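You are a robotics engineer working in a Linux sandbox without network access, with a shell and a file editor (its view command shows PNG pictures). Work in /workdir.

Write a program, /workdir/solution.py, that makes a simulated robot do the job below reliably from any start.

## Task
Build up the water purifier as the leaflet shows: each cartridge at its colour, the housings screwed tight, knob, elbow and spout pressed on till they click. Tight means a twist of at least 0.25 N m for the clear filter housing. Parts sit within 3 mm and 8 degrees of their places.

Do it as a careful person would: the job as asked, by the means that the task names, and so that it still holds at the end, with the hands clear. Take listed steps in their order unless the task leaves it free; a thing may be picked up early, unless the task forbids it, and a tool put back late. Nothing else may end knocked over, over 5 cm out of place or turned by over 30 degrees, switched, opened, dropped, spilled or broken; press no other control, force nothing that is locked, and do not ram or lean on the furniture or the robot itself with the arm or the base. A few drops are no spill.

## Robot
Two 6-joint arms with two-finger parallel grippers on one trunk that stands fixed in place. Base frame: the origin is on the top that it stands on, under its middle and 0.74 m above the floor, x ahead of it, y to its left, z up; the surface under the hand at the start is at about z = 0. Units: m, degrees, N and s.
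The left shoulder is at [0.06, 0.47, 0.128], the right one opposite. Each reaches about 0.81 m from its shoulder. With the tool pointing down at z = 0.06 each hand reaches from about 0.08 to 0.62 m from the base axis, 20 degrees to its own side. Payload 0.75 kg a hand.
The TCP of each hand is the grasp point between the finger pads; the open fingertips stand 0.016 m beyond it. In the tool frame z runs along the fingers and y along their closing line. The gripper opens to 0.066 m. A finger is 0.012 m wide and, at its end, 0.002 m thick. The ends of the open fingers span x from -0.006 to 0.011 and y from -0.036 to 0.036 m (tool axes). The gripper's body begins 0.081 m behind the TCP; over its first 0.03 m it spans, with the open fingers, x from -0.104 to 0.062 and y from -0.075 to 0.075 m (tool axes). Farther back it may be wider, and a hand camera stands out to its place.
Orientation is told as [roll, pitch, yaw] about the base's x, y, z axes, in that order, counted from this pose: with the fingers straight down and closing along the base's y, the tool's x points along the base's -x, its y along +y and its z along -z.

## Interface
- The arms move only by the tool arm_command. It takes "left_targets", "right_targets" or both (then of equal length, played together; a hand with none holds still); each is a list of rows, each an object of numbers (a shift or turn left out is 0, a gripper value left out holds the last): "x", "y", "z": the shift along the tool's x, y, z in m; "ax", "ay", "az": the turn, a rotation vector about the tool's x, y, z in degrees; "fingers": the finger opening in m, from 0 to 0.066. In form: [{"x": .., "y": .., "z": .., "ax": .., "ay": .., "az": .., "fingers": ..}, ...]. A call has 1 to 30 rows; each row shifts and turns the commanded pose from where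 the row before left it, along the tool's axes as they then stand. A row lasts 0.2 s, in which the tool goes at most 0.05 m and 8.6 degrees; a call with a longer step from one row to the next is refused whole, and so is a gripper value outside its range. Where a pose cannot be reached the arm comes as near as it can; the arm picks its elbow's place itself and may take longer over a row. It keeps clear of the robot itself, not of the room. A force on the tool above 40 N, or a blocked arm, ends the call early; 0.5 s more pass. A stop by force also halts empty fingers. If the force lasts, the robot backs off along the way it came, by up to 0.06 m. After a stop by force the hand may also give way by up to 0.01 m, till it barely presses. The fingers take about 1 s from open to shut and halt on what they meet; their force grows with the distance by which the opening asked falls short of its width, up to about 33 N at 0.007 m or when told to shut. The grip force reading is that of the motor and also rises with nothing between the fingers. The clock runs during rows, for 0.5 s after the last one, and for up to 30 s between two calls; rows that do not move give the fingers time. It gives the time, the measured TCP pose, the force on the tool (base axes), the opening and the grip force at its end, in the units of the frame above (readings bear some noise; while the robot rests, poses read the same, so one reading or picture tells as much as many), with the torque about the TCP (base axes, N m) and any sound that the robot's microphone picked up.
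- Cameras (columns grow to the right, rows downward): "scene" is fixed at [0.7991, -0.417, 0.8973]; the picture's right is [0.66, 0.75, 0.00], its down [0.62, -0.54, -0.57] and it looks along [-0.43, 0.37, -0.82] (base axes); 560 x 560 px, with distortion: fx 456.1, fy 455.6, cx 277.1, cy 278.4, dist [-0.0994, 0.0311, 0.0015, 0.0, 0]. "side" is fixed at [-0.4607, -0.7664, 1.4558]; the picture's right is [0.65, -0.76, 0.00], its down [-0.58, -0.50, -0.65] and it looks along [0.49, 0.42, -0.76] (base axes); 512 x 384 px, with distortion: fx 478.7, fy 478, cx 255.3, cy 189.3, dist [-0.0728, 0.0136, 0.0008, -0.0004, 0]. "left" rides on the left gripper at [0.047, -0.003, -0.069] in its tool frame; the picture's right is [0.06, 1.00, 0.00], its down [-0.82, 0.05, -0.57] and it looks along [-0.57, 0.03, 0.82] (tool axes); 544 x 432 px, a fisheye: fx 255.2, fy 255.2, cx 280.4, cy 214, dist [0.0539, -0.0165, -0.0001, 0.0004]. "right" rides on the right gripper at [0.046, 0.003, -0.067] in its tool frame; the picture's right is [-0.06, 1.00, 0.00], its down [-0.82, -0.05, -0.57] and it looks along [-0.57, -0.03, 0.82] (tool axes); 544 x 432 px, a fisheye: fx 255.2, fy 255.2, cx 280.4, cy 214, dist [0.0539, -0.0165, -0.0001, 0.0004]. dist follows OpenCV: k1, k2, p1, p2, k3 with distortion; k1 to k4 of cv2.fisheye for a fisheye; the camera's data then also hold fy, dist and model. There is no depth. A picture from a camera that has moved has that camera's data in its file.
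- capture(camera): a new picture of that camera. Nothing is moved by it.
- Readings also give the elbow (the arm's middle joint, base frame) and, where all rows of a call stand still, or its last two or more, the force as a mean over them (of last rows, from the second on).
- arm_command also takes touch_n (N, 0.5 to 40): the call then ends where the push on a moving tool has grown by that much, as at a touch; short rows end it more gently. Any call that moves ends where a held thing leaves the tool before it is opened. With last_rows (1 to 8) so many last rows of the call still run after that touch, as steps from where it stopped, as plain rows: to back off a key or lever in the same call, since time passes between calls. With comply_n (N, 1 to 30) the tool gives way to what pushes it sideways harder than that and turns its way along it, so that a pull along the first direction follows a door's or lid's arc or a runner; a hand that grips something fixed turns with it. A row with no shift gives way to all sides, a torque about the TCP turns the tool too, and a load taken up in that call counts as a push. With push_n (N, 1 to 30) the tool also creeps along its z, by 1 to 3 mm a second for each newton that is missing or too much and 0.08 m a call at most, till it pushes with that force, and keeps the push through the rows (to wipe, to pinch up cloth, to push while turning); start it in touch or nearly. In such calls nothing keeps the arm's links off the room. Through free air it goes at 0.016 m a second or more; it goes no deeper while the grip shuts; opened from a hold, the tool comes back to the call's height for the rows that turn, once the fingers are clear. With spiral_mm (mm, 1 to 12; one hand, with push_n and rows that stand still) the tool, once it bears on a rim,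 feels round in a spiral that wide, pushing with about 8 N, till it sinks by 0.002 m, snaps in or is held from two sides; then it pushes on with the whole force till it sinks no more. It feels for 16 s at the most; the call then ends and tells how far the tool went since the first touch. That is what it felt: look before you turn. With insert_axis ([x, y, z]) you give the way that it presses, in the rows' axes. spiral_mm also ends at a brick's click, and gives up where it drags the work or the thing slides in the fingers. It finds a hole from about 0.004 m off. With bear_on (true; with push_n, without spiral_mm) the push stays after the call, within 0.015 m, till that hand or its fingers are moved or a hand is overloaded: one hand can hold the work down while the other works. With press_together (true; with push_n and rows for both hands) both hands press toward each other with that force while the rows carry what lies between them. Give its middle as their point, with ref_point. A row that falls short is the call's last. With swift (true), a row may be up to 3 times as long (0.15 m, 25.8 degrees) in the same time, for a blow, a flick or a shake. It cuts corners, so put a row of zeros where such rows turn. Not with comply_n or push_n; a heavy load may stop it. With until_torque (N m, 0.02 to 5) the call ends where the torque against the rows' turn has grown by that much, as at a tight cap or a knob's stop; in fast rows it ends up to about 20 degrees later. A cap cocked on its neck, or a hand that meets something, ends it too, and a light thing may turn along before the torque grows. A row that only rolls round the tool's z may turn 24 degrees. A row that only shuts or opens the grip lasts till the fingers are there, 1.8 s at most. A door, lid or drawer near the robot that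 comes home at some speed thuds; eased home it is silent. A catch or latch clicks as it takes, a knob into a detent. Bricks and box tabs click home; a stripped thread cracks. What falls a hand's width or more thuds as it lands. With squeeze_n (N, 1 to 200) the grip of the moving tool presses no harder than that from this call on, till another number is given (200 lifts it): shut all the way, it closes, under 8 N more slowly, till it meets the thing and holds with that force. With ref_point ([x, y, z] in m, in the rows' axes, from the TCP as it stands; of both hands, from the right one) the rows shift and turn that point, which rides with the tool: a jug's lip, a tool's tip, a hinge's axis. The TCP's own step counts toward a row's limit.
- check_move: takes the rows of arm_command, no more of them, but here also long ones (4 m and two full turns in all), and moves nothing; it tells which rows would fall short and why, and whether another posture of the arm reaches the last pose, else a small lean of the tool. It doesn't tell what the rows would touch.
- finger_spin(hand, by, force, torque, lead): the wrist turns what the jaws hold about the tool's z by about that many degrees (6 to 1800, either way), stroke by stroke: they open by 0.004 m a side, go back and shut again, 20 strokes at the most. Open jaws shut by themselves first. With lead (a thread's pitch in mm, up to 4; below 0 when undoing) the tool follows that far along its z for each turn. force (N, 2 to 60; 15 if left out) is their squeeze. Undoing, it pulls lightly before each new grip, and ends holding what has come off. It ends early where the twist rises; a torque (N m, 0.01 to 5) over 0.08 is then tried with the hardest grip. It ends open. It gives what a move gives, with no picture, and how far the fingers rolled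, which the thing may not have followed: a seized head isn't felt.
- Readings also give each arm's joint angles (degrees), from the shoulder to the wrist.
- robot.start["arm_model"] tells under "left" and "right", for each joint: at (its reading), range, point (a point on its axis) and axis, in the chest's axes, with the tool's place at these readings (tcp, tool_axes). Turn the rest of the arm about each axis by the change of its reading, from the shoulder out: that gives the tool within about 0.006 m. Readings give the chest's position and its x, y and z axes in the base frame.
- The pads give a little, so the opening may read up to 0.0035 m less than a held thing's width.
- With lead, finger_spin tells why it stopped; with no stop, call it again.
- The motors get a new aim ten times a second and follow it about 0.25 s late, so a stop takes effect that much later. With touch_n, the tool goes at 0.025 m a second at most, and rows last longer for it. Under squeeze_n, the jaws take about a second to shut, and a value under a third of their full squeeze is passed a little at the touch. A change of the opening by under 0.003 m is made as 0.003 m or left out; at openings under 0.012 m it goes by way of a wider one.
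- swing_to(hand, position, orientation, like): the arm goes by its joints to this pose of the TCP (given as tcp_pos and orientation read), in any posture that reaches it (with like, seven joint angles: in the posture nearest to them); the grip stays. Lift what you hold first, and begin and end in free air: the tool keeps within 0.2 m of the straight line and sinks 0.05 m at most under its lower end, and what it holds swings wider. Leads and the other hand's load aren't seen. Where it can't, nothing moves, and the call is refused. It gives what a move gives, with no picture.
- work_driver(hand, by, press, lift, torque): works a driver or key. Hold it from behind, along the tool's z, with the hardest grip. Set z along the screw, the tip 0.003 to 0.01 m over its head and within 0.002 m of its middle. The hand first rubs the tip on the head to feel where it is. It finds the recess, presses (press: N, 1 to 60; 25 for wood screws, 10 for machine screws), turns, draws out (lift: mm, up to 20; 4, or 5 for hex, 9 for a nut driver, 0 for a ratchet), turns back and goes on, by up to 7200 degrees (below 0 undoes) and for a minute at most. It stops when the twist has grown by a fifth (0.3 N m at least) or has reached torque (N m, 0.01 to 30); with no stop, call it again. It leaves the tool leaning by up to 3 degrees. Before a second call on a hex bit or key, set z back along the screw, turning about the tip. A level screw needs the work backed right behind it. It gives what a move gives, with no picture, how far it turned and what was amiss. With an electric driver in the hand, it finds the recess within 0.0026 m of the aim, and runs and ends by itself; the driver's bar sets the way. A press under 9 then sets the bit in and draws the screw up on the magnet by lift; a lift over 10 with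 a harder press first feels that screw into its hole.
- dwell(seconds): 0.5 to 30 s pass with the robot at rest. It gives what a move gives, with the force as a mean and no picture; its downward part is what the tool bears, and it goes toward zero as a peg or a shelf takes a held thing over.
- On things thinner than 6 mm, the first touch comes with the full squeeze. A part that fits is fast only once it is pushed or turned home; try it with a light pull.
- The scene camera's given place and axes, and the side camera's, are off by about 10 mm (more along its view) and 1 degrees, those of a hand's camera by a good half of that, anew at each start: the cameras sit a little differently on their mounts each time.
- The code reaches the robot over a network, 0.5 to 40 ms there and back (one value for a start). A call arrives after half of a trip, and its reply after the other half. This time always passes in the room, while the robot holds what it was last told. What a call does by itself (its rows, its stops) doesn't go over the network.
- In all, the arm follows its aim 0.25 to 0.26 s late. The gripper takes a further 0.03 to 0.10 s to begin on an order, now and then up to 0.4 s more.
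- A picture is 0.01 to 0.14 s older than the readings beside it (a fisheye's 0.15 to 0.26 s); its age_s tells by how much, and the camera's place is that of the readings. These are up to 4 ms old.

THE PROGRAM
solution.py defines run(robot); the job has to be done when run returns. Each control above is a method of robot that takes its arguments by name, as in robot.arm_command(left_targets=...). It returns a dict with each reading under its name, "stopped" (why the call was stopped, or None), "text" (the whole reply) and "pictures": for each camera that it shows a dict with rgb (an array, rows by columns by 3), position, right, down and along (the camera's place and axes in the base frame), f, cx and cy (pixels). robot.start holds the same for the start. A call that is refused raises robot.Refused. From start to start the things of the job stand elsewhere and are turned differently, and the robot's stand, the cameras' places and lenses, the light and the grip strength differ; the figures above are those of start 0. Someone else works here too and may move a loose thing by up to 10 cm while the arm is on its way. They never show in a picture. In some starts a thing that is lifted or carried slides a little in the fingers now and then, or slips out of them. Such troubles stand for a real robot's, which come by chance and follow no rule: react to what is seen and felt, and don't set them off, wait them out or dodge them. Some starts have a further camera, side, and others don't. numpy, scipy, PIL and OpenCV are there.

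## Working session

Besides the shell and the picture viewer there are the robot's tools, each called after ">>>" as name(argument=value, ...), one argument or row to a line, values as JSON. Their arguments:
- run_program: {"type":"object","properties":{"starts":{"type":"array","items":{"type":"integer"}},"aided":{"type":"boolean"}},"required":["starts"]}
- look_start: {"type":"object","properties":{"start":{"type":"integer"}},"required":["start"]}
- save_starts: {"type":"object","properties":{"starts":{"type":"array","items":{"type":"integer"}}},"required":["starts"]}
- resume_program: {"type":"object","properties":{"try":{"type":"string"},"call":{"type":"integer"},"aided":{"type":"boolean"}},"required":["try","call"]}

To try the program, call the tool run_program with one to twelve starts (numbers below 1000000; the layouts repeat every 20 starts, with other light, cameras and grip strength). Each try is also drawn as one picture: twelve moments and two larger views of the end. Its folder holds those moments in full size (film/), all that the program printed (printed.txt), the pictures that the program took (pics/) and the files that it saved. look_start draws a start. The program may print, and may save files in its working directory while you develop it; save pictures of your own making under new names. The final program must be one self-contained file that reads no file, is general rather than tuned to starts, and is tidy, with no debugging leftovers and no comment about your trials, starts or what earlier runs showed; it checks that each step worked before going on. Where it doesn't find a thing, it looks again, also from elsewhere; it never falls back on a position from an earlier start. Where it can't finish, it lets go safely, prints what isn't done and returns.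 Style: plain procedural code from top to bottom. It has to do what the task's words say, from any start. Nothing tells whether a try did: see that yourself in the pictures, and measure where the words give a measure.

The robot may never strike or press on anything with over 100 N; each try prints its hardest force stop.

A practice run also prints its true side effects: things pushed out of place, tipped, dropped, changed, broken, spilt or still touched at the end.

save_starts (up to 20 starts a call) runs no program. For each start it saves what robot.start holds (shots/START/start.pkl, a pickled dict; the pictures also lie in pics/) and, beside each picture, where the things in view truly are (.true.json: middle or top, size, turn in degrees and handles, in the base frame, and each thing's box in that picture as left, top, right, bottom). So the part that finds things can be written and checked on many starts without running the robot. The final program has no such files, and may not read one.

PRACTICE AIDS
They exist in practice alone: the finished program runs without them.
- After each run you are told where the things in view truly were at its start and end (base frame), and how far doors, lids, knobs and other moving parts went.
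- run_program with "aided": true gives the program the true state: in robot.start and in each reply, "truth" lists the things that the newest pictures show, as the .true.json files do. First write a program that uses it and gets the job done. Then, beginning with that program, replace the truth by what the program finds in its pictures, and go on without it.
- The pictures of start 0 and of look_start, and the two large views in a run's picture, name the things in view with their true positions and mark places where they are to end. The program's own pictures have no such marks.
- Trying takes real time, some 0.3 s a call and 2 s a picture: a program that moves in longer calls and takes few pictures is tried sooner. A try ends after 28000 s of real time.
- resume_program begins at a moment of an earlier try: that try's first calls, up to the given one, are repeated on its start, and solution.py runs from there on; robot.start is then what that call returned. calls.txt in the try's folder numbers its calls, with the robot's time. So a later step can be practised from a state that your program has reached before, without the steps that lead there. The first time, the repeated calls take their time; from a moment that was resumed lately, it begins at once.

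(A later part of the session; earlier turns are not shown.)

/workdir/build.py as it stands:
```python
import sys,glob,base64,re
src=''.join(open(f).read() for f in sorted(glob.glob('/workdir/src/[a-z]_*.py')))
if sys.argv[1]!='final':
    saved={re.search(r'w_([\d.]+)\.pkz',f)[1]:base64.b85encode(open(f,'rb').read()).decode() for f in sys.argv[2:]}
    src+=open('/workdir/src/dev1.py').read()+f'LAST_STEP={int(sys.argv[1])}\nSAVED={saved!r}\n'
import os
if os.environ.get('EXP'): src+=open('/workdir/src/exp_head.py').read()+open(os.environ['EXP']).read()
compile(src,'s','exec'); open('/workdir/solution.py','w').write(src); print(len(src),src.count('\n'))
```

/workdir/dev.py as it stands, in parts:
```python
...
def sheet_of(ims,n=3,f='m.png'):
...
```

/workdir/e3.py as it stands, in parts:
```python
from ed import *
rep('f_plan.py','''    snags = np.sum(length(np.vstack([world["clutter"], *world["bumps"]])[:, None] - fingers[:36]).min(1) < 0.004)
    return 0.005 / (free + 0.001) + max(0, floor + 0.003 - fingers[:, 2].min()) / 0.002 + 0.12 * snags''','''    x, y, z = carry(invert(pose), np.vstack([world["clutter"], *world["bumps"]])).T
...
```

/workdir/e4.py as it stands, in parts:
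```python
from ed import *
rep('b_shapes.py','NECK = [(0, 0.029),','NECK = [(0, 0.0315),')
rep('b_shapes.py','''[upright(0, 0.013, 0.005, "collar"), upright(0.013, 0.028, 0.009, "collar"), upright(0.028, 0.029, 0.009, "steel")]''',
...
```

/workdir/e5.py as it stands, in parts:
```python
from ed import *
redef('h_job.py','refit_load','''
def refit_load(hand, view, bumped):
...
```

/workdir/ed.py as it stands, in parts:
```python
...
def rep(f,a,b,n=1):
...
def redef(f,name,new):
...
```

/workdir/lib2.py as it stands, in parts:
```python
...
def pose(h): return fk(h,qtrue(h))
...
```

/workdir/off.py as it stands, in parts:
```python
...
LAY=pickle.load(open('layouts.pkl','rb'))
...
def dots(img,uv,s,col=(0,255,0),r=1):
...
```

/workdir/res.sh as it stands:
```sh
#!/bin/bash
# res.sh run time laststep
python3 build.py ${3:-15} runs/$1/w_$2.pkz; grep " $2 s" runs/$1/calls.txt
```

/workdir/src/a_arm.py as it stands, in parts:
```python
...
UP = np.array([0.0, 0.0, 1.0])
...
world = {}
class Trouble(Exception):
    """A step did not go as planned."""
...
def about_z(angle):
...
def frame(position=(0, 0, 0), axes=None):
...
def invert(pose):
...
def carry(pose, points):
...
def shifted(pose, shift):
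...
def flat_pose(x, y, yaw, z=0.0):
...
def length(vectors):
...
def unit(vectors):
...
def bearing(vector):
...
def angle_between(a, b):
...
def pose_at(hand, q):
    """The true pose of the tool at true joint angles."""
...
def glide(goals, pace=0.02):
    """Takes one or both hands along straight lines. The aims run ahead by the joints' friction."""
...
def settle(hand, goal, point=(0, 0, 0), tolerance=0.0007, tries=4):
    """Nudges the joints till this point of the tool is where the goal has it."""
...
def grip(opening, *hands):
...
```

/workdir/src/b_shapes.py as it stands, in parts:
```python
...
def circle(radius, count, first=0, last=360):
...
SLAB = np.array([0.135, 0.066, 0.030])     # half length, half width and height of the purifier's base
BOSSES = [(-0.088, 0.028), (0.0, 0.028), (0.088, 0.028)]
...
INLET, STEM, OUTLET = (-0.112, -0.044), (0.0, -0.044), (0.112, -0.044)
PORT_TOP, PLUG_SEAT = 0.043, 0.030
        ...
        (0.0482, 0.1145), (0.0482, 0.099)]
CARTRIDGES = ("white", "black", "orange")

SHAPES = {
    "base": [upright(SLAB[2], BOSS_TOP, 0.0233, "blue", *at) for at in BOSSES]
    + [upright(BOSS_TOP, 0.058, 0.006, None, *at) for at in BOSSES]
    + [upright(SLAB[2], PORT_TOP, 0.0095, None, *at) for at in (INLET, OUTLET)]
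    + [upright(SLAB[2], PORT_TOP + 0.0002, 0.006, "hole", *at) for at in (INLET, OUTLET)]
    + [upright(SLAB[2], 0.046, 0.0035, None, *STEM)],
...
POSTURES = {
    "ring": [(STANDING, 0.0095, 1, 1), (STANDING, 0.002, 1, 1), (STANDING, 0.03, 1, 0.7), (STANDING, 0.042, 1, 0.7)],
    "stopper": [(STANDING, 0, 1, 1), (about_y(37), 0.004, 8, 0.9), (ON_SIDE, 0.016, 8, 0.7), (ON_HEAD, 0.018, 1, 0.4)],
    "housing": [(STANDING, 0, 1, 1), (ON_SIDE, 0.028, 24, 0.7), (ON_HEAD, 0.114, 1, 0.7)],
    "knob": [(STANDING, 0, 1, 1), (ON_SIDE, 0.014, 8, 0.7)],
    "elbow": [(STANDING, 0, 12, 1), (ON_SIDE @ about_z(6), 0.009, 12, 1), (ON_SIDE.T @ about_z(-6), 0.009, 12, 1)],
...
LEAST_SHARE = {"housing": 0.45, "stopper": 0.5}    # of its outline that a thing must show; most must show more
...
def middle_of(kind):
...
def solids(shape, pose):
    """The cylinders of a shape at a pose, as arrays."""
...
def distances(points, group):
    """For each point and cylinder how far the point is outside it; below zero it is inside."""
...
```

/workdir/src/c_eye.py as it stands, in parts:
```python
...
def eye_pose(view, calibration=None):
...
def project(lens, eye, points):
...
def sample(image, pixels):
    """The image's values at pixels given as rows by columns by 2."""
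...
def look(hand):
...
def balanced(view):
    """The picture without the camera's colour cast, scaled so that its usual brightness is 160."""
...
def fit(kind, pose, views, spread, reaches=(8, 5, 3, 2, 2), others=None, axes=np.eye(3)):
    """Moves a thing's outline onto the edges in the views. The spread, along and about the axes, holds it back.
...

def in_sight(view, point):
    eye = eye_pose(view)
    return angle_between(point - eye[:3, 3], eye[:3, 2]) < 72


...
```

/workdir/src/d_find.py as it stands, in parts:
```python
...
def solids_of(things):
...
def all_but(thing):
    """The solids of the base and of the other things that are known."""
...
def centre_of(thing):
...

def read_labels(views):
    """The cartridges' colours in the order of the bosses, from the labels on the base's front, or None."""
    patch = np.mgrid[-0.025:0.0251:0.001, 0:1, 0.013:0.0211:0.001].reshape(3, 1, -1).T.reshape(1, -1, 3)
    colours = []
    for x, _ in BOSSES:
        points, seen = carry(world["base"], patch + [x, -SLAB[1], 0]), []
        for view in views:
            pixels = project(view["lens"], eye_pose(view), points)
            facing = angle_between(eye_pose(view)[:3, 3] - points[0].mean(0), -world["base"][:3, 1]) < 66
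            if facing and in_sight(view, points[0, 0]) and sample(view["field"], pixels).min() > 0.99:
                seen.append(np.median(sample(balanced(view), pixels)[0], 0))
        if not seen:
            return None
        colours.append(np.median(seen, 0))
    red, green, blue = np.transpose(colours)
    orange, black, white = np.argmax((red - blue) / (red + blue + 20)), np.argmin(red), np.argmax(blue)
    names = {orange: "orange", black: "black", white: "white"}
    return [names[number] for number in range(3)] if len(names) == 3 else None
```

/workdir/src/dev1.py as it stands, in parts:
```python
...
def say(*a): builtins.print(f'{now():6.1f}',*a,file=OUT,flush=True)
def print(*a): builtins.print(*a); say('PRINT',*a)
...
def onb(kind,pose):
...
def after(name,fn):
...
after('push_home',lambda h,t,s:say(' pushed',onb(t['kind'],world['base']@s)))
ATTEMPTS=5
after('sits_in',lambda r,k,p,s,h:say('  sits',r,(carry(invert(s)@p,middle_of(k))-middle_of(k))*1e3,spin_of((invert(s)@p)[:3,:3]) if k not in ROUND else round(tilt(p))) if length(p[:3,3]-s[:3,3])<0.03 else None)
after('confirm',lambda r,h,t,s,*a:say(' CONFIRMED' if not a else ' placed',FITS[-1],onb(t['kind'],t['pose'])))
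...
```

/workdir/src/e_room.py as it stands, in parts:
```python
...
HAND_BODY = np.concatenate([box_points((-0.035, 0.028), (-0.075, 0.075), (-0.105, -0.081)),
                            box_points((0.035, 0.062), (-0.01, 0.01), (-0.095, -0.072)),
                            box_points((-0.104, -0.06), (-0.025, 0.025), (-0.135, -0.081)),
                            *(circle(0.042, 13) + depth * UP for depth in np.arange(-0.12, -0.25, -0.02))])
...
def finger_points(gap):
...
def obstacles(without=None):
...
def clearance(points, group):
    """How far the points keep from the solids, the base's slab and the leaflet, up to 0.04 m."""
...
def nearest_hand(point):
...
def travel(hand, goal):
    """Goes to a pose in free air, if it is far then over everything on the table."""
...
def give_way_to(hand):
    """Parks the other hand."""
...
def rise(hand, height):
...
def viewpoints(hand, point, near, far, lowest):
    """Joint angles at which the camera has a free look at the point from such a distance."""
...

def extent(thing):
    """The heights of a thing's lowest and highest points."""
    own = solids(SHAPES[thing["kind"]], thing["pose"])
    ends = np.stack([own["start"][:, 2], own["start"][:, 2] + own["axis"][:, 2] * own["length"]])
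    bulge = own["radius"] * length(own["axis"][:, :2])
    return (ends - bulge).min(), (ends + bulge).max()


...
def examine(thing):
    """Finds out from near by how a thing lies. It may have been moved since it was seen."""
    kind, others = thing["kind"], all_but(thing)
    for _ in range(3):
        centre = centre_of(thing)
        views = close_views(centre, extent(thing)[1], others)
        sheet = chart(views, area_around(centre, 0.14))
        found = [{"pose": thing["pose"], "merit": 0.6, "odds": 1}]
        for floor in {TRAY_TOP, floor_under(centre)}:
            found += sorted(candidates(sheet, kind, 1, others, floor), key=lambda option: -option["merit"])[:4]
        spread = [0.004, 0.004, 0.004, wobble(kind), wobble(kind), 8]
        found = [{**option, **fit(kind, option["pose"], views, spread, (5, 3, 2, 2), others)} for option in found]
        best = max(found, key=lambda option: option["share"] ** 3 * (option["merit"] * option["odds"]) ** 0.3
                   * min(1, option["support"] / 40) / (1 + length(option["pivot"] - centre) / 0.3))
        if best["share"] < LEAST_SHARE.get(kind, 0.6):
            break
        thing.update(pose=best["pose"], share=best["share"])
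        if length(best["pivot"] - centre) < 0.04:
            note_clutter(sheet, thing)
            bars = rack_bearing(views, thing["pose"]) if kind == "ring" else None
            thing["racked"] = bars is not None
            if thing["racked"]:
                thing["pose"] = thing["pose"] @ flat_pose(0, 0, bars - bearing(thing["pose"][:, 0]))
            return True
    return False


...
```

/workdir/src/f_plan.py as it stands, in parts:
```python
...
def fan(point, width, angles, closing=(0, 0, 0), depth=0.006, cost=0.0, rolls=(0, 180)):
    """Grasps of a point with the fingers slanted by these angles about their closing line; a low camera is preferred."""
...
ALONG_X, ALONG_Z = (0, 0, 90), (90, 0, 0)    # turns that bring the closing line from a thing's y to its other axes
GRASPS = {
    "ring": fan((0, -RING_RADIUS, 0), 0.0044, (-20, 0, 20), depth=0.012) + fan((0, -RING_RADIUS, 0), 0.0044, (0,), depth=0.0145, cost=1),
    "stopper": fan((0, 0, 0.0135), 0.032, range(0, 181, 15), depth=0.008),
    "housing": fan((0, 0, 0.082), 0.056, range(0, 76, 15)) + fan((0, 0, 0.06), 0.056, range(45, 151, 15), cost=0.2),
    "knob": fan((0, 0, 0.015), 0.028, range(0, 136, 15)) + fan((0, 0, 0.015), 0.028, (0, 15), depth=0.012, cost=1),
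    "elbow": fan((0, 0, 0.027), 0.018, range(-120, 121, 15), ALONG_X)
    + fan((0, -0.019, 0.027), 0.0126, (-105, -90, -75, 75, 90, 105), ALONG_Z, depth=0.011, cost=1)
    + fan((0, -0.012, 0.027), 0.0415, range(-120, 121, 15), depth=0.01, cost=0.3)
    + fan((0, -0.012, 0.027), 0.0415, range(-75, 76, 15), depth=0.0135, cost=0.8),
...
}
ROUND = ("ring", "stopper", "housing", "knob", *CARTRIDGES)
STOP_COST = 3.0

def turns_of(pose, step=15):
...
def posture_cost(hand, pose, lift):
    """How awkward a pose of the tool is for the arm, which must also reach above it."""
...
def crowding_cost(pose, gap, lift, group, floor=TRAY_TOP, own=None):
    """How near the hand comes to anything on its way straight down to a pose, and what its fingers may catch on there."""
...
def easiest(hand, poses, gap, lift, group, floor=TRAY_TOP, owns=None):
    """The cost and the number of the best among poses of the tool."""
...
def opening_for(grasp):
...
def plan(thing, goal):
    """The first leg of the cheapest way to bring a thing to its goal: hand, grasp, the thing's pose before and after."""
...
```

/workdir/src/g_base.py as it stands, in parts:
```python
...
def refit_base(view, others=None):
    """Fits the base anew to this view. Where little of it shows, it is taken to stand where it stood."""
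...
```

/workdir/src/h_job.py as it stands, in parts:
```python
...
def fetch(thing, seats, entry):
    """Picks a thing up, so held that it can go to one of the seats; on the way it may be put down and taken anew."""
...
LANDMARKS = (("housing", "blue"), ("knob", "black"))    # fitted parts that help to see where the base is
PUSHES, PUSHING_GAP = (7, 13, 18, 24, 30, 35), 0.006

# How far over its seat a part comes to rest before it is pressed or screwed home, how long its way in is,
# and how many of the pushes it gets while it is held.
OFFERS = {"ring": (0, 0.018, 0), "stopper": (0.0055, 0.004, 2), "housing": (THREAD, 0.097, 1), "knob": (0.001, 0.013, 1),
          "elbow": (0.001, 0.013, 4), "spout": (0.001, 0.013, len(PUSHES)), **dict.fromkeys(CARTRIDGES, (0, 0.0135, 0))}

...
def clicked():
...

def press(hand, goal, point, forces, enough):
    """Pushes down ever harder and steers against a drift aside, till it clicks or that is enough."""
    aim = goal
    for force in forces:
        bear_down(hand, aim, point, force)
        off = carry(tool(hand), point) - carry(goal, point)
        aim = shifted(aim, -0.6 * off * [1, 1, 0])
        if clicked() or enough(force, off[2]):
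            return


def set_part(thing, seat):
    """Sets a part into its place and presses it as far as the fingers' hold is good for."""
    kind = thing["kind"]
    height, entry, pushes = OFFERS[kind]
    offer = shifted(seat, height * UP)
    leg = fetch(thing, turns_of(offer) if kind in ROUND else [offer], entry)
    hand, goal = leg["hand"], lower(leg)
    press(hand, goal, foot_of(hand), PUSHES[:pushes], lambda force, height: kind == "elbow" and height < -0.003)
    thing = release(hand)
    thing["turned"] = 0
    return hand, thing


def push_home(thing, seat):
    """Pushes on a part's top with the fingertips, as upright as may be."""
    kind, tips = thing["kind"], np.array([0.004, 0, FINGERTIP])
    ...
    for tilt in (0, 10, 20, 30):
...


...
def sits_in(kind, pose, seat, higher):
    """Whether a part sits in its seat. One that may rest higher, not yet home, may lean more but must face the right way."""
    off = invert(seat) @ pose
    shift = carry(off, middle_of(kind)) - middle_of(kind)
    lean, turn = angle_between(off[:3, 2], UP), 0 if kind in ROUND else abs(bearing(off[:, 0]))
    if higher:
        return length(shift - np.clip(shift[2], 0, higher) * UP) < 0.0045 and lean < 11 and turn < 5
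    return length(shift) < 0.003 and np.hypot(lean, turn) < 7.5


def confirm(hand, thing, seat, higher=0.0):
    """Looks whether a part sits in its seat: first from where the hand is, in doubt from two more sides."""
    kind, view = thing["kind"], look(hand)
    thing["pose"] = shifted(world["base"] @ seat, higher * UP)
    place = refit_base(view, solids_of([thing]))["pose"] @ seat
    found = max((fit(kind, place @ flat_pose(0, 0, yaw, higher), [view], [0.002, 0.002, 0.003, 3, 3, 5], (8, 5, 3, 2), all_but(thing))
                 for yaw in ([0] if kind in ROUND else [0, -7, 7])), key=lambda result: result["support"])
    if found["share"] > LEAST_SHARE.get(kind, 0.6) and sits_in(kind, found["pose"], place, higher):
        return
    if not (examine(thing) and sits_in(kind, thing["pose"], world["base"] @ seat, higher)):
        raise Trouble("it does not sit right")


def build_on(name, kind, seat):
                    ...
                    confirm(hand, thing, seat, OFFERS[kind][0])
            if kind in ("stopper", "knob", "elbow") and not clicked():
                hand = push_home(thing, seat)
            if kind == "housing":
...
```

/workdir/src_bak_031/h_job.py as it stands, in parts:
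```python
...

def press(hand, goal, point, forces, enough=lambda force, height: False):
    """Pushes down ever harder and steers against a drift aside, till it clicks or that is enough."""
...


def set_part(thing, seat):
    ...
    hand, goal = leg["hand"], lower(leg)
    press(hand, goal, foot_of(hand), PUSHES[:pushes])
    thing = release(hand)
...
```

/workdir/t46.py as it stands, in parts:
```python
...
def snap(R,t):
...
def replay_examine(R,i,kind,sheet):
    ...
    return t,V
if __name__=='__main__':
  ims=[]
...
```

```bash
cd /workdir && cat > t53.py <<'E'
exec(open('t46.py').read().split("if __name__")[0])
R='runs/035_start70'
t,V=replay_examine(R,147,'elbow',snap(R,1170.9)['sheet'])
print([(x['kind'],(centre_of(x)*1e3).round(),round(bearing(x['pose'][:,0]))) for x in world['things']])
print([ (x['name'],x['centre'],x['yaw']) for x in V[0]['truth']])
ims=[]
for v in V:
    im=big(v,2); dots(im,project(v['lens'],eye_pose(v),world['clutter']),2,(0,0,255)); ims.append(im)
sheet_of(ims,2)
E
python3 t53.py
```

```text
70 147 elbow True [ 354.3 -222.4   12.2] [0.355, -0.224, 0.012] 0.85 clutter 343 [] 0.3s
[('elbow', array([ 354., -222.,   12.]), 48), ('spout', array([ 306., -159.,   74.]), -89)]
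[('purifier base', [0.25, 0.002, 0.029], -7.0), ('red sealing ring', [0.34, 0.02, 0.032], -52.0), ('white filter cartridge', [0.166, 0.04, 0.087], -97.0), ('blue cartridge stopper', [0.34, 0.021, 0.13], -108.0), ('red sealing ring', [0.252, 0.03, 0.032], -69.0), ('black filter cartridge', [0.253, 0.03, 0.087], -145.0), ('blue cartridge stopper', [0.165, 0.041, 0.13], -131.0), ('red sealing ring', [0.165, 0.04, 0.032], -66.0), ('orange filter cartridge', [0.34, 0.02, 0.087], 64.0), ('blue cartridge stopper', [0.253, 0.03, 0.13], 102.0), ('clear filter housing', [0.166, 0.04, 0.091], -103.0), ('clear filter housing', [0.341, 0.02, 0.091], -56.0), ('clear filter housing', [0.253, 0.03, 0.091], -71.0), ('blue inlet elbow', [0.355, -0.224, 0.012], 49.0), ('black flow knob', [0.245, -0.041, 0.044], -13.0), ('swan neck spout', [0.309, -0.158, 0.076], -89.0)]
```

View /workdir/m.png

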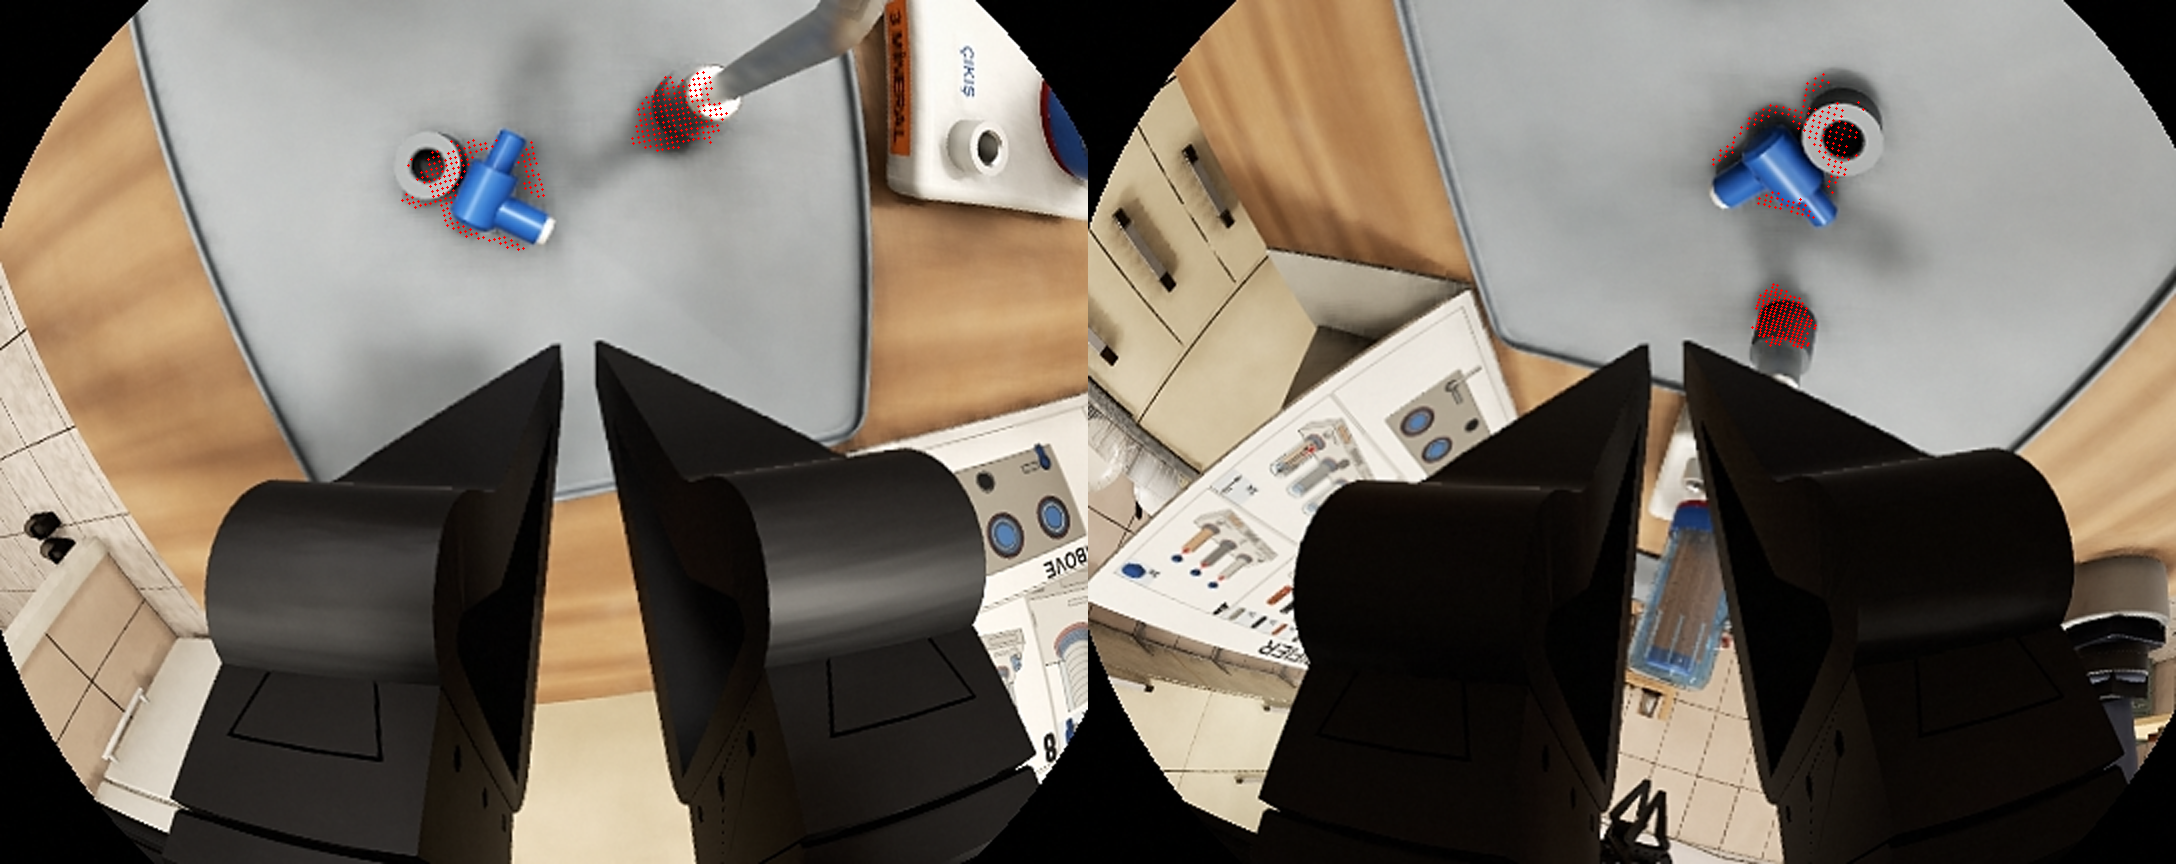

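```bash
cd /workdir && cat off.py | head -60; cat > t54.py <<'E'
exec(open('t46.py').read().split("if __name__")[0])
R='runs/035_start70'
t,V=replay_examine(R,147,'elbow',snap(R,1170.9)['sheet'])
world['things'].append({'kind':'holder','pose':frame([0.335,-0.253,0.004])})
group=obstacles(t); own=solids(SHAPES['elbow'],t['pose'])
GR=GRASPS['elbow']+fan((0,0,0.007),0.0096,(-120,-105,-90,-75,-60,60,75,90,105,120),depth=0.011)+fan((0,0,0.018),0.036,(-120,-105,-90,-75,-60,60,75,90,105,120),ALONG_Z,depth=0.011)
for g in GR:
    P=t['pose']@g['pose']; pc=posture_cost('right',P,0.04)
    if np.isfinite(pc):
        gap=opening_for(g); f=carry(P,finger_points(round(gap,3))); b=carry(P,HAND_BODY)
        print(g['point']*1e3,g['width'],'tilt',round(np.degrees(np.arccos(-P[2,2]))),round(pc,2),'crowd',round(crowding_cost(P,gap,0.04,group,0.004,own),2),'fing',round(clearance(f,group)*1e3,1),'body',round(clearance(b,group)*1e3,1),'low',round(f[:,2].min()*1e3,1),'own',round(distances(f,own).min()*1e3,1))
E
python3 t54.py
```

```text
import pickle,sys,time,glob,numpy as np,cv2
np.set_printoptions(suppress=True,linewidth=200,precision=3)
from mont import mont
exec(''.join(open(f).read() for f in sorted(glob.glob('src/[a-z]_*.py'))))
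LAY=pickle.load(open('layouts.pkl','rb'))
def load(run):
    S=pickle.load(open(run+'/shots.pkl','rb')); V=[]
    world.update(calibration={h:np.zeros(17) for h in HANDS},aim={},mount={},sightings=[],heard=[],things=[],fitted=[],held={},white={h:np.ones(3) for h in HANDS},casts={h:[np.ones(3)] for h in HANDS})
    for s in S:
        h=s['hand']; p=dict(s['pic']); p['rgb']=cv2.imdecode(p['rgb'],1); world['reply']=s['reply']
        if h not in world['mount']: world['mount'][h]=mount_of(h,p)
        v=view_of(h,p); v.update(tag=s['tag'],truth=s['truth'],reply=s['reply']); V.append(v)
    world['white']={h:colour_cast([v for v in V if v['hand']==h and v['tag']=='survey']) for h in HANDS}
    return V
def big(v,s=2,g=1): return cv2.resize(((v['lens']['rgb'][...,::-1]/255.)**g*255).astype(np.uint8),None,fx=s,fy=s,interpolation=cv2.INTER_CUBIC)
def dots(img,uv,s,col=(0,255,0),r=1):
    for u,v in np.asarray(uv).reshape(-1,2):
        if abs(u)<3000 and abs(v)<3000: cv2.circle(img,(int(round((u+.5)*s-.5)),int(round((v+.5)*s-.5))),r,col,-1)
def crop(v,pt,half=60,s=4,marks=(),g=1):
    img=big(v,s,g)
    for k,m in enumerate(marks): dots(img,m,s,[(0,255,0),(0,0,255),(0,255,255)][k%3])
    u,w=project(v['lens'],eye_pose(v),np.array(pt,float))*s
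    return cv2.getRectSubPix(img,(2*half*s,2*half*s),(float(int(u)),float(int(w))))
def calibrated(run):
    V=load(run); n=int(run.split('start')[1]); world['calibration'],world['stands'],world['white']=pickle.load(open('cal.pkl','rb'))[n]
    world['base']=world['stands'][0]
    for v in V: v['field']=open_field(v['hand'],v['lens'],v['reply'][v['hand']+'_finger_gap'])
    return V
def plane(v,pose,xr,yr,res,g=1,grid=10):
    xs,ys=np.arange(*xr,res),np.arange(*yr,res); G=np.stack(np.meshgrid(xs,ys),-1); P=carry(pose,np.concatenate([G,0*G[...,:1]],-1)*1e-3)
    uv=project(v['lens'],eye_pose(v),P).astype(np.float32); im=cv2.remap(((v['lens']['rgb'][...,::-1]/255.)**g*255).astype(np.uint8),uv[...,0],uv[...,1],cv2.INTER_CUBIC)
    if grid:
        for x in range(int(np.ceil(xr[0]/grid))*grid,xr[1],grid):
            for y in range(int(np.ceil(yr[0]/grid))*grid,yr[1],grid):
                cv2.circle(im,(int((x-xr[0])/res),int((y-yr[0])/res)),2 if x==0 or y==0 else 1,(0,0,255) if x==0 or y==0 else (0,255,255) if x%(5*grid)==0 or y%(5*grid)==0 else (0,255,0),-1)
    return im
def cols(a,b): return np.column_stack([a,b,np.cross(a,b)]).astype(float)
def oldload(run):
    V=[]
    for tag,h,d,last in pickle.load(open(run+'/log.pkl','rb')):
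        if h not in HANDS: continue
        p=d['pictures'][h]; world['reply']=last
        if h not in world['mount']: world['mount'][h]=mount_of(h,p)
        v=view_of(h,p); v.update(tag=tag,truth=d['truth'],reply=last); V.append(v)
    return V
def cal3():
    world.update(calibration={h:np.zeros(17) for h in HANDS},aim={},mount={},sightings=[],heard=[],things=[],fitted=[],held={},white={h:np.ones(3) for h in HANDS},casts={h:[np.ones(3)] for h in HANDS}); b=LAY[3][0]
    world['stands']=[flat_pose(*b['centre'][:2],b['yaw'])]
    for v in oldload('runs/005_start3'): sight_base(v)
    calibrate()
def gauge(n):
    b=LAY[n%20][0]; return frame([*(world['stands'][0][:2,3]-b['centre'][:2]),0])
70 147 elbow True [ 354.3 -222.4   12.2] [0.355, -0.224, 0.012] 0.85 clutter 343 [] 0.2s
[  0. -19.  27.] 0.0126 tilt 9 0.43 crowd inf fing 17.1 body 9.8 low 5.8 own 0.8
[  0. -19.  27.] 0.0126 tilt 9 0.03 crowd inf fing 16.9 body -0.8 low 5.5 own 0.8
[  0. -19.  27.] 0.0126 tilt 6 0.01 crowd inf fing 21.5 body -0.5 low 6.1 own 1.5
[  0. -19.  27.] 0.0126 tilt 21 0.12 crowd inf fing 23.6 body -0.3 low 5.1 own 2.0
[  0. -12.  27.] 0.0415 tilt 30 0.42 crowd inf fing -6.7 body 0.4 low 1.5 own 8.1
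[  0. -12.  27.] 0.0415 tilt 30 0.53 crowd inf fing -6.5 body 0.5 low 0.5 own 8.1
[  0. -12.  27.] 0.0415 tilt 16 0.2 crowd inf fing -5.2 body -3.3 low 2.1 own 8.1
[  0. -12.  27.] 0.0415 tilt 16 0.23 crowd inf fing -5.5 body 2.7 low 1.6 own 8.1
[  0. -12.  27.] 0.0415 tilt 6 0.16 crowd inf fing -5.6 body -1.3 low 3.2 own 8.1
[  0. -12.  27.] 0.0415 tilt 6 0.1 crowd inf fing -5.6 body 13.4 low 3.2 own 8.1
[  0. -12.  27.] 0.0415 tilt 16 0.28 crowd inf fing -6.9 body -0.4 low 1.6 own 8.1
[  0. -12.  27.] 0.0415 tilt 16 0.15 crowd inf fing -6.0 body 33.0 low 2.1 own 8.1
[  0. -12.  27.] 0.0415 tilt 31 0.54 crowd inf fing -5.9 body 26.3 low 0.5 own 8.1
[  0. -12.  27.] 0.0415 tilt 31 0.36 crowd inf fing -6.9 body 40.0 low 1.5 own 8.1
[  0. -12.  27.] 0.0415 tilt 45 0.94 crowd inf fing -6.6 body 40.0 low 0.0 own 8.1
[  0. -12.  27.] 0.0415 tilt 45 0.71 crowd inf fing -6.0 body 40.0 low 1.4 own 8.1
[  0. -12.  27.] 0.0415 tilt 60 1.45 crowd inf fing -6.3 body 40.0 low 0.1 own 8.1
[  0. -12.  27.] 0.0415 tilt 60 1.2 crowd inf fing -4.8 body 40.0 low 1.9 own 8.1
[  0. -12.  27.] 0.0415 tilt 16 0.28 crowd inf fing -5.1 body -0.0 low 4.9 own 8.1
[  0. -12.  27.] 0.0415 tilt 16 0.15 crowd inf fing -4.8 body 33.8 low 5.5 own 8.1
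[  0. -12.  27.] 0.0415 tilt 31 0.54 crowd inf fing -5.1 body 29.4 low 3.5 own 8.1
[  0. -12.  27.] 0.0415 tilt 31 0.36 crowd inf fing -4.3 body 40.0 low 4.5 own 8.2
[  0. -12.  27.] 0.0415 tilt 45 0.93 crowd inf fing -4.9 body 40.0 low 2.5 own 8.1
[  0. -12.  27.] 0.0415 tilt 45 0.71 crowd inf fing -4.3 body 40.0 low 3.9 own 8.1
[  0. -12.  27.] 0.0415 tilt 60 1.45 crowd inf fing -4.8 body 40.0 low 1.9 own 8.1
[  0. -12.  27.] 0.0415 tilt 60 1.2 crowd inf fing -5.6 body 40.0 low 3.6 own 8.1
[0. 0. 7.] 0.0096 tilt 30 0.41 crowd inf fing -0.6 body -0.2 low 5.3 own 4.1
[0. 0. 7.] 0.0096 tilt 30 0.53 crowd inf fing 0.6 body -0.0 low 4.3 own 4.2
[0. 0. 7.] 0.0096 tilt 16 0.19 crowd inf fing -1.8 body -0.6 low 6.0 own 4.3
[0. 0. 7.] 0.0096 tilt 16 0.24 crowd inf fing -1.9 body -1.5 low 5.5 own 4.2
[0. 0. 7.] 0.0096 tilt 6 0.15 crowd inf fing -2.0 body 0.6 low 7.1 own 4.1
[0. 0. 7.] 0.0096 tilt 6 0.11 crowd inf fing -0.8 body 18.4 low 7.1 own 4.1
[0. 0. 7.] 0.0096 tilt 16 0.28 crowd inf fing -1.9 body -1.4 low 5.5 own 2.1
[0. 0. 7.] 0.0096 tilt 16 0.16 crowd inf fing -0.6 body 26.0 low 6.0 own 3.1
[0. 0. 7.] 0.0096 tilt 31 0.55 crowd inf fing -2.1 body 11.6 low 4.3 own 0.6
[0. 0. 7.] 0.0096 tilt 31 0.37 crowd inf fing -1.5 body 40.0 low 5.3 own 1.1
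[ 0.  0. 18.] 0.036 tilt 24 1.12 crowd 2.24 fing 11.4 body 33.1 low 6.9 own 8.0
[ 0.  0. 18.] 0.036 tilt 24 0.73 crowd 2.85 fing 11.4 body 24.8 low 6.1 own 8.0
[ 0.  0. 18.] 0.036 tilt 9 0.43 crowd 3.56 fing 13.0 body 17.8 low 7.8 own 8.0
[ 0.  0. 18.] 0.036 tilt 9 0.03 crowd 3.77 fing 12.5 body 7.9 low 7.5 own 8.0
[ 0.  0. 18.] 0.036 tilt 6 0.01 crowd inf fing 7.9 body -4.1 low 8.0 own 8.0
[ 0.  0. 18.] 0.036 tilt 21 0.12 crowd inf fing 3.8 body -2.5 low 7.1 own 8.0
[ 0.  0. 18.] 0.036 tilt 36 0.36 crowd inf fing 1.5 body -1.7 low 6.5 own 8.0
```

```bash
cd /workdir && cat > t55.py <<'E'
exec(open('dev.py').read())
for n in range(20):
    L=LAY[n]; f=lambda s:[t for t in L if s in t['name']][0]
    e,s,k,b=f('elbow'),f('spout'),f('knob'),f('base')
    print(n,'base',b['centre'][:2],b['yaw'],'elbow',e['centre'],e['yaw'],e.get('tilt'),'spout',s['centre'],s['yaw'],'knob',k['centre'][:2],'d',round(length(np.array(e['centre'][:2])-s['centre'][:2]),3),round(length(np.array(k['centre'][:2])-s['centre'][:2]),3))
E
python3 t55.py
```

```text
0 base [0.442, 0.027] -91.0 elbow [0.412, -0.279, 0.012] -77.0 90 spout [0.359, -0.205, 0.076] -90.0 knob [0.281, -0.342] d 0.091 0.158
1 base [0.415, -0.071] -91.0 elbow [0.342, -0.429, 0.012] 38.0 90 spout [0.305, -0.302, 0.076] -89.0 knob [0.257, -0.474] d 0.132 0.179
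2 base [0.324, 0.024] -163.0 elbow [0.36, -0.266, 0.012] -82.0 90 spout [0.309, -0.205, 0.076] -90.0 knob [0.246, -0.346] d 0.08 0.154
3 base [0.359, -0.014] 43.0 elbow [0.373, -0.35, 0.022] -90.0 0 spout [0.359, -0.255, 0.076] -90.0 knob [0.289, -0.427] d 0.096 0.186
4 base [0.344, 0.002] 11.0 elbow [0.38, -0.287, 0.012] 39.0 90 spout [0.353, -0.252, 0.076] -90.0 knob [0.301, -0.372] d 0.044 0.131
5 base [0.381, -0.048] 2.0 elbow [0.377, -0.371, 0.012] 1.0 90 spout [0.359, -0.305, 0.076] -90.0 knob [0.303, -0.546] d 0.068 0.247
6 base [0.339, 0.031] -95.0 elbow [0.368, -0.315, 0.012] -35.0 90 spout [0.309, -0.205, 0.076] -90.0 knob [0.298, -0.365] d 0.125 0.16
7 base [0.305, -0.07] 170.0 elbow [0.323, -0.4, 0.022] -90.0 0 spout [0.309, -0.305, 0.076] -90.0 knob [0.295, -0.549] d 0.096 0.244
8 base [0.362, 0.081] 23.0 elbow [0.374, -0.212, 0.012] 169.0 90 spout [0.346, -0.164, 0.076] -78.0 knob [0.335, -0.398] d 0.056 0.234
9 base [0.383, -0.012] -44.0 elbow [0.414, -0.299, 0.012] -41.0 90 spout [0.359, -0.255, 0.076] -90.0 knob [0.348, -0.346] d 0.07 0.092
10 base [0.353, 0.085] -86.0 elbow [0.354, -0.222, 0.012] 49.0 90 spout [0.309, -0.155, 0.076] -90.0 knob [0.278, -0.26] d 0.081 0.109
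11 base [0.334, 0.031] 58.0 elbow [0.356, -0.267, 0.012] -89.0 90 spout [0.309, -0.205, 0.076] -90.0 knob [0.247, -0.292] d 0.078 0.107
12 base [0.327, 0.057] 160.0 elbow [0.351, -0.288, 0.012] 172.0 90 spout [0.309, -0.205, 0.076] -90.0 knob [0.247, -0.315] d 0.093 0.126
13 base [0.38, -0.048] -20.0 elbow [0.373, -0.35, 0.022] -90.0 0 spout [0.359, -0.255, 0.076] -90.0 knob [0.298, -0.386] d 0.096 0.145
14 base [0.404, 0.072] -88.0 elbow [0.386, -0.294, 0.012] 157.0 90 spout [0.359, -0.155, 0.076] -90.0 knob [0.17, -0.384] d 0.142 0.297
15 base [0.32, 0.005] -165.0 elbow [0.346, -0.303, 0.012] -149.0 90 spout [0.309, -0.255, 0.076] -90.0 knob [0.295, -0.403] d 0.061 0.149
16 base [0.332, -0.089] 157.0 elbow [0.34, -0.404, 0.012] 109.0 90 spout [0.286, -0.304, 0.076] -85.0 knob [0.235, -0.441] d 0.114 0.146
17 base [0.301, 0.052] 21.0 elbow [0.353, -0.326, 0.012] -140.0 90 spout [0.309, -0.205, 0.076] -90.0 knob [0.298, -0.338] d 0.129 0.133
18 base [0.337, 0.069] 5.0 elbow [0.337, -0.263, 0.012] 97.0 90 spout [0.309, -0.205, 0.076] -90.0 knob [0.277, -0.386] d 0.064 0.184
19 base [0.321, -0.088] 169.0 elbow [0.328, -0.42, 0.012] 4.0 90 spout [0.309, -0.305, 0.076] -90.0 knob [0.23, -0.462] d 0.117 0.176
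```

```bash
cd /workdir && cp -r src src_bak_035 && cat ed.py && cat > e6.py <<'E'
from ed import *
# labels
src=open('src/d_find.py').read(); i=src.index('\n\ndef read_labels'); open('src/d_find.py','w').write(src[:i])
rep('e_room.py','''def extent(thing):''','''def label_colours(views, middle):
    """The colour of a label on the base's front, from each view that shows it."""
    points, colours = middle + np.mgrid[-0.025:0.0251:0.001, 0:1, -0.004:0.0041:0.001].reshape(3, -1).T @ world["base"][:3, :3].T, []
    for view in views:
        pixels = project(view["lens"], eye_pose(view), points[None])
        facing = angle_between(eye_pose(view)[:3, 3] - middle, -world["base"][:3, 1]) < 66
        if facing and in_sight(view, middle) and sample(view["field"], pixels).min() > 0.99:
            colours.append(np.median(sample(balanced(view), pixels)[0], 0))
    return colours


def read_labels(views):
    """The cartridges' colours in the order of the bosses, or None. A label that the views do not show is looked at."""
    colours = []
    for middle in carry(world["base"], [(x, -SLAB[1], 0.017) for x, _ in BOSSES]):
        if len(label_colours(views, middle)) < 2:
            hand = nearest_hand(middle - 0.2 * world["base"][:3, 1])
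            give_way_to(hand)
            poses = [pose_at(hand, q) for q in viewpoints(hand, middle, 0.18, 0.3, 0.1)]
            travel(hand, max(poses, key=lambda pose: unit(middle - (pose @ world["mount"][hand])[:3, 3]) @ world["base"][:3, 1]))
            views = views + [look(hand)]
        if not label_colours(views, middle):
            return None
        colours.append(np.median(label_colours(views, middle), 0))
    red, green, blue = np.transpose(colours)
    names = {np.argmax((red - blue) / (red + blue + 20)): "orange", np.argmin(red): "black", np.argmax(blue): "white"}
    return [names[number] for number in range(3)] if len(names) == 3 else None


def extent(thing):''')
# round kinds, turned fits
rep('f_plan.py','''ROUND = ("ring", "stopper", "housing", "knob", *CARTRIDGES)\n''','')
rep('b_shapes.py','''CARTRIDGES = ("white", "black", "orange")\n''','''CARTRIDGES = ("white", "black", "orange")\nROUND = ("ring", "stopper", "housing", "knob", *CARTRIDGES)\n''')
rep('c_eye.py','''def in_sight(view, point):''','''def fit_turned(kind, pose, *details):
    """As fit, but a thing that is not round is also tried from poses that are turned a little."""
    seeds = [frame(pose[:3, 3], about_z(yaw) @ pose[:3, :3]) for yaw in ([0] if kind in ROUND else [0, -7, 7, -14, 14])]
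    return max((fit(kind, seed, *details) for seed in seeds), key=lambda result: result["support"] * result["share"])


def in_sight(view, point):''')
rep('e_room.py','''        if best["share"] < LEAST_SHARE.get(kind, 0.6):
            break
''','''        best = fit_turned(kind, best["pose"], views, spread, (4, 3, 2, 2), others) if kind not in ROUND else best
        if best["share"] < LEAST_SHARE.get(kind, 0.6):
            break
''')
# elbow grasps
rep('f_plan.py','''    + fan((0, -0.019, 0.027), 0.0126, (-105, -90, -75, 75, 90, 105), ALONG_Z, depth=0.011, cost=1)
''','''    + fan((0, -0.021, 0.027), 0.0126, SIDEWAYS, ALONG_Z, depth=0.011, cost=1)
    + fan((0, 0, 0.018), 0.036, SIDEWAYS, ALONG_Z, depth=0.011, cost=0.8)
    + fan((0, 0, 0.006), 0.0096, SIDEWAYS, depth=0.011, cost=1.5)
''')
rep('f_plan.py','''GRASPS = {''','''SIDEWAYS = (-135, -120, -105, -90, -75, -60, -45, 45, 60, 75, 90, 105, 120, 135)\nGRASPS = {''')
# squaring
rep('h_job.py','''"elbow": (0.001, 0.013, 4)''','''"elbow": (0.001, 0.013, 0)''')
rep('h_job.py','''def press(hand, goal, point, forces, enough):''','''def press(hand, goal, point, forces, enough=lambda force, height: False):''')
rep('h_job.py','''    leg = fetch(thing, turns_of(offer) if kind in ROUND else [offer], entry)
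''','''    yaws = range(0, 360, 15) if kind in ROUND else (0, -12, 12, -24, 24) if kind == "elbow" else [0]
    leg = fetch(thing, [offer @ flat_pose(0, 0, yaw) for yaw in yaws], entry)
''')
rep('h_job.py''',''', PUSHES[:pushes], lambda force, height: kind == "elbow" and height < -0.003)''',''', PUSHES[:pushes])''')
rep('h_job.py','''def push_home(thing, seat):''','''def turn_in(seat, thing):
    """By how many degrees a thing is turned from how it is to sit."""
    return bearing((invert(world["base"] @ seat) @ thing["pose"])[:, 0])


def square_up(elbow, seat):
    """Turns the elbow to the front while it is still loose: the fingers close lightly on its outlet, till a look shows it right."""
    hand, lead = nearest_hand(centre_of(elbow)), 0
    for number in range(5):
        if abs(turn_in(seat, elbow)) < 2.5 + 0.7 * number:
            return
        lead = np.clip(lead - 0.7 * turn_in(seat, elbow), -10, 10) if number else 0
        pinches = [seat @ flat_pose(0, 0, lead) @ grasp["pose"] for grasp in OUTLET_PINCHES]
        cost, choice = easiest(hand, [world["base"] @ pinch for pinch in pinches], OUTLET_GAP, 0.03, obstacles(elbow))
        if not np.isfinite(cost):
            raise Trouble("no hand reaches its outlet")
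        give_way_to(hand)
        grip(OUTLET_GAP, hand)
        travel(hand, shifted(world["base"] @ pinches[choice], 0.035 * UP))
        goal = refit_base(look(hand), solids_of([elbow]))["pose"] @ pinches[choice]
        glide({hand: goal}, 0.008)
        settle(hand, goal)
        grip(0.012, hand)
        grip(OUTLET_GAP, hand)
        rise(hand, 0.035)
        elbow["pose"] = world["base"] @ seat
        confirm(hand, elbow, seat, OFFERS["elbow"][0])
    raise Trouble("it does not turn to the front")


def push_home(thing, seat):''')
rep('h_job.py','''PUSHES, PUSHING_GAP = (7, 13, 18, 24, 30, 35), 0.006
''','''PUSHES, PUSHING_GAP = (7, 13, 18, 24, 30, 35), 0.006
OUTLET_PINCHES, OUTLET_GAP = fan((0, -0.021, 0.028), 0.0126, range(-45, 46, 15), ALONG_X, depth=0.011), 0.05
''')
rep('h_job.py','''One that may rest higher, not yet home, may lean more but must face the right way."""''','''One that may rest higher, not yet home, may lean and be turned more."""''')
rep('h_job.py','''and lean < 11 and turn < 5''','''and lean < 11 and turn < 36''')
rep('h_job.py','''    off = invert(seat) @ pose
    shift = carry(off, middle_of(kind)) - middle_of(kind)
''','''    off, middle = invert(seat) @ pose, middle_of(kind) * UP
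    shift = carry(off, middle) - middle
''')
redef('h_job.py','confirm','''def confirm(hand, thing, seat, higher=0.0):
    """Looks whether a part sits in its seat: first from where the hand is, in doubt from two more sides."""
    kind, view, expected = thing["kind"], look(hand), flat_pose(0, 0, turn_in(seat, thing), higher)
    thing["pose"] = world["base"] @ seat @ expected
    place = refit_base(view, solids_of([thing]))["pose"] @ seat
    found = fit_turned(kind, place @ expected, [view], [0.002, 0.002, 0.003, 3, 3, 5], (8, 5, 3, 2), all_but(thing))
    if found["share"] > LEAST_SHARE.get(kind, 0.6) and sits_in(kind, found["pose"], place, higher):
        thing["pose"] = world["base"] @ seat @ invert(place) @ found["pose"]
    elif not (examine(thing) and sits_in(kind, thing["pose"], world["base"] @ seat, higher)):
        raise Trouble("it does not sit right")
''')
rep('h_job.py','''            if kind in ("stopper", "knob", "elbow") and not clicked():
''','''            if kind == "elbow" and not clicked():
                square_up(thing, seat)
            if kind in ("stopper", "knob", "elbow") and not clicked():
''')
rep('dev1.py','''ATTEMPTS=5''','''ATTEMPTS=5
after('turn_in',lambda r,s,t:say('  turn',round(r,1),onb(t['kind'],t['pose'])) if t['kind'] not in ROUND else None)''')
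E
python3 e6.py && python3 build.py 15
cat > t56.py <<'E'
exec(open('t46.py').read().split("if __name__")[0])
R='runs/035_start70'; W=snap(R,1170.9); world.update(W); world['clutter']=np.zeros((0,3)); world['bumps']=[]
seat=frame([*INLET,PLUG_SEAT+.001]); rng=np.random.default_rng(0)
def lay(c,yaw,side):
    ax,h,_,_=POSTURES['elbow'][side]; P=frame([c[0],c[1],h+.004],about_z(yaw)@ax); return shifted(P,-(P[:3,:3]@middle_of('elbow'))*[1,1,0])
def trial(sp,c,yaw,side,verbose=True):
    S=flat_pose(0,0,sp['yaw'],0.011); S=shifted(S,(np.array(sp['centre'])-carry(S,middle_of('spout')))*[1,1,0])
    H=frame([sp['centre'][0]+.0255,sp['centre'][1]-.095,.004])
    t=dict(kind='elbow',pose=lay(c,yaw,side)); world['things']=[dict(kind='spout',pose=S),dict(kind='holder',pose=H)]
    own=solids(SHAPES['elbow'],t['pose'])
    if distances(np.vstack([carry(H,circle(.011,24)+.008*UP),carry(S,circle(.012,24))]),own).min()<-0.001: return None
    world['things'].append(t); out=[]
    for k in range(4):
        try: leg=plan(t,dict(poses=[world['base']@seat@flat_pose(0,0,a) for a in(0,-12,12,-24,24)],entry=.013,on_base=True))
        except Trouble: out.append('FAIL'); break
        out.append(f"{leg['hand'][0]} {leg['cost']:.1f} w{leg['grasp']['width']*1e3:.0f} {'port' if 'seat' in leg else 'table'}")
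        if leg['final']: break
        t['pose']=leg['after']
    return out
if __name__=='__main__':
  for n in range(20):
    f=lambda s:[t for t in LAY[n] if s in t['name']][0]; e=f('elbow')
    if e['tilt']==0: continue
    for side in (1,2):
        t0=time.process_time(); print(n,side,trial(f('spout'),e['centre'],e['yaw'],side),f'{time.process_time()-t0:.1f}s')
E
python3 t56.py
```

```text
import sys
def rep(f,a,b,n=1):
    s=open('/workdir/src/'+f).read()
    assert s.count(a)==n,(f,a[:60],s.count(a))
    open('/workdir/src/'+f,'w').write(s.replace(a,b))
def redef(f,name,new):
    import re
    s=open('/workdir/src/'+f).read()
    m=re.search(r'^def '+name+r'\(.*?(?=^\S|\Z)',s,re.S|re.M) if False else None
    i=s.index('\ndef '+name+'(')+1
    m=re.search(r'\n\n\n|\n*\Z',s[i:])
    j=i+m.start()
    new=new.strip('\n')
    if new: s=s[:i]+new+s[j:]
    else: s=s[:i-3]+s[j:]
    open('/workdir/src/'+f,'w').write(s)
110099 2163
0 1 ['r 13.8 w36 table', 'r 9.4 w42 port', 'r 1.4 w42 port'] 8.8s
0 2 ['r 9.2 w36 table', 'r 4.8 w42 port'] 8.2s
1 1 ['r 13.8 w36 table', 'r 9.2 w42 port', 'r 1.4 w42 port'] 8.7s
1 2 ['r 7.2 w42 port'] 4.2s
2 1 ['r 13.6 w36 table', 'r 9.2 w42 port', 'r 1.4 w42 port'] 8.4s
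2 2 ['r 9.2 w36 table', 'r 4.8 w42 port'] 7.9s
4 1 None 0.0s
4 2 ['r 13.0 w13 table', 'r 5.3 w42 port'] 8.0s
5 1 ['r 14.8 w36 table', 'r 9.5 w42 port', 'r 1.4 w42 port'] 8.3s
5 2 ['r 10.3 w36 table', 'r 5.0 w42 port'] 8.1s
6 1 ['r 9.3 w42 port', 'r 1.4 w42 port'] 4.5s
6 2 ['r 10.3 w36 table', 'r 4.8 w42 port'] 7.9s
8 1 ['r 14.3 w36 table', 'r 9.8 w42 port', 'r 1.6 w42 port'] 8.3s
8 2 ['r 6.3 w42 port'] 3.9s
9 1 ['r 9.6 w42 port', 'r 1.4 w42 port'] 4.4s
9 2 ['r 12.0 w36 table', 'r 5.0 w42 port'] 8.0s
10 1 ['r 16.1 w13 table', 'r 9.8 w42 port', 'r 1.6 w42 port'] 8.4s
10 2 ['r 6.7 w42 port'] 3.9s
11 1 ['r 13.5 w36 table', 'r 9.2 w42 port', 'r 1.4 w42 port'] 8.6s
11 2 ['r 9.1 w36 table', 'r 4.8 w42 port'] 8.4s
12 1 None 0.0s
12 2 ['r 5.1 w42 port'] 4.3s
14 1 ['r 14.0 w36 table', 'r 9.8 w42 port', 'r 1.2 w18 port'] 11.4s
14 2 ['r 5.1 w42 port'] 5.5s
15 1 ['r 17.7 w10 table', 'r 9.3 w42 port', 'r 1.4 w42 port'] 11.1s
15 2 ['r 7.4 w42 port'] 5.1s
16 1 None 0.0s
16 2 None 0.0s
17 1 ['r 13.4 w36 table', 'r 9.2 w42 port', 'r 1.4 w42 port'] 10.9s
17 2 ['r 9.0 w36 table', 'r 4.8 w42 port'] 12.1s
18 1 ['r 16.2 w10 table', 'r 9.4 w42 port', 'r 1.4 w42 port'] 11.6s
18 2 ['r 5.2 w42 port'] 6.1s
19 1 None 0.0s
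19 2 None 0.0s
```

```bash
cd /workdir && ./res.sh 035_start70 1170.9
```

```text
972371 2163
959 1170.9 s dwell
960 1170.9 s capture
```

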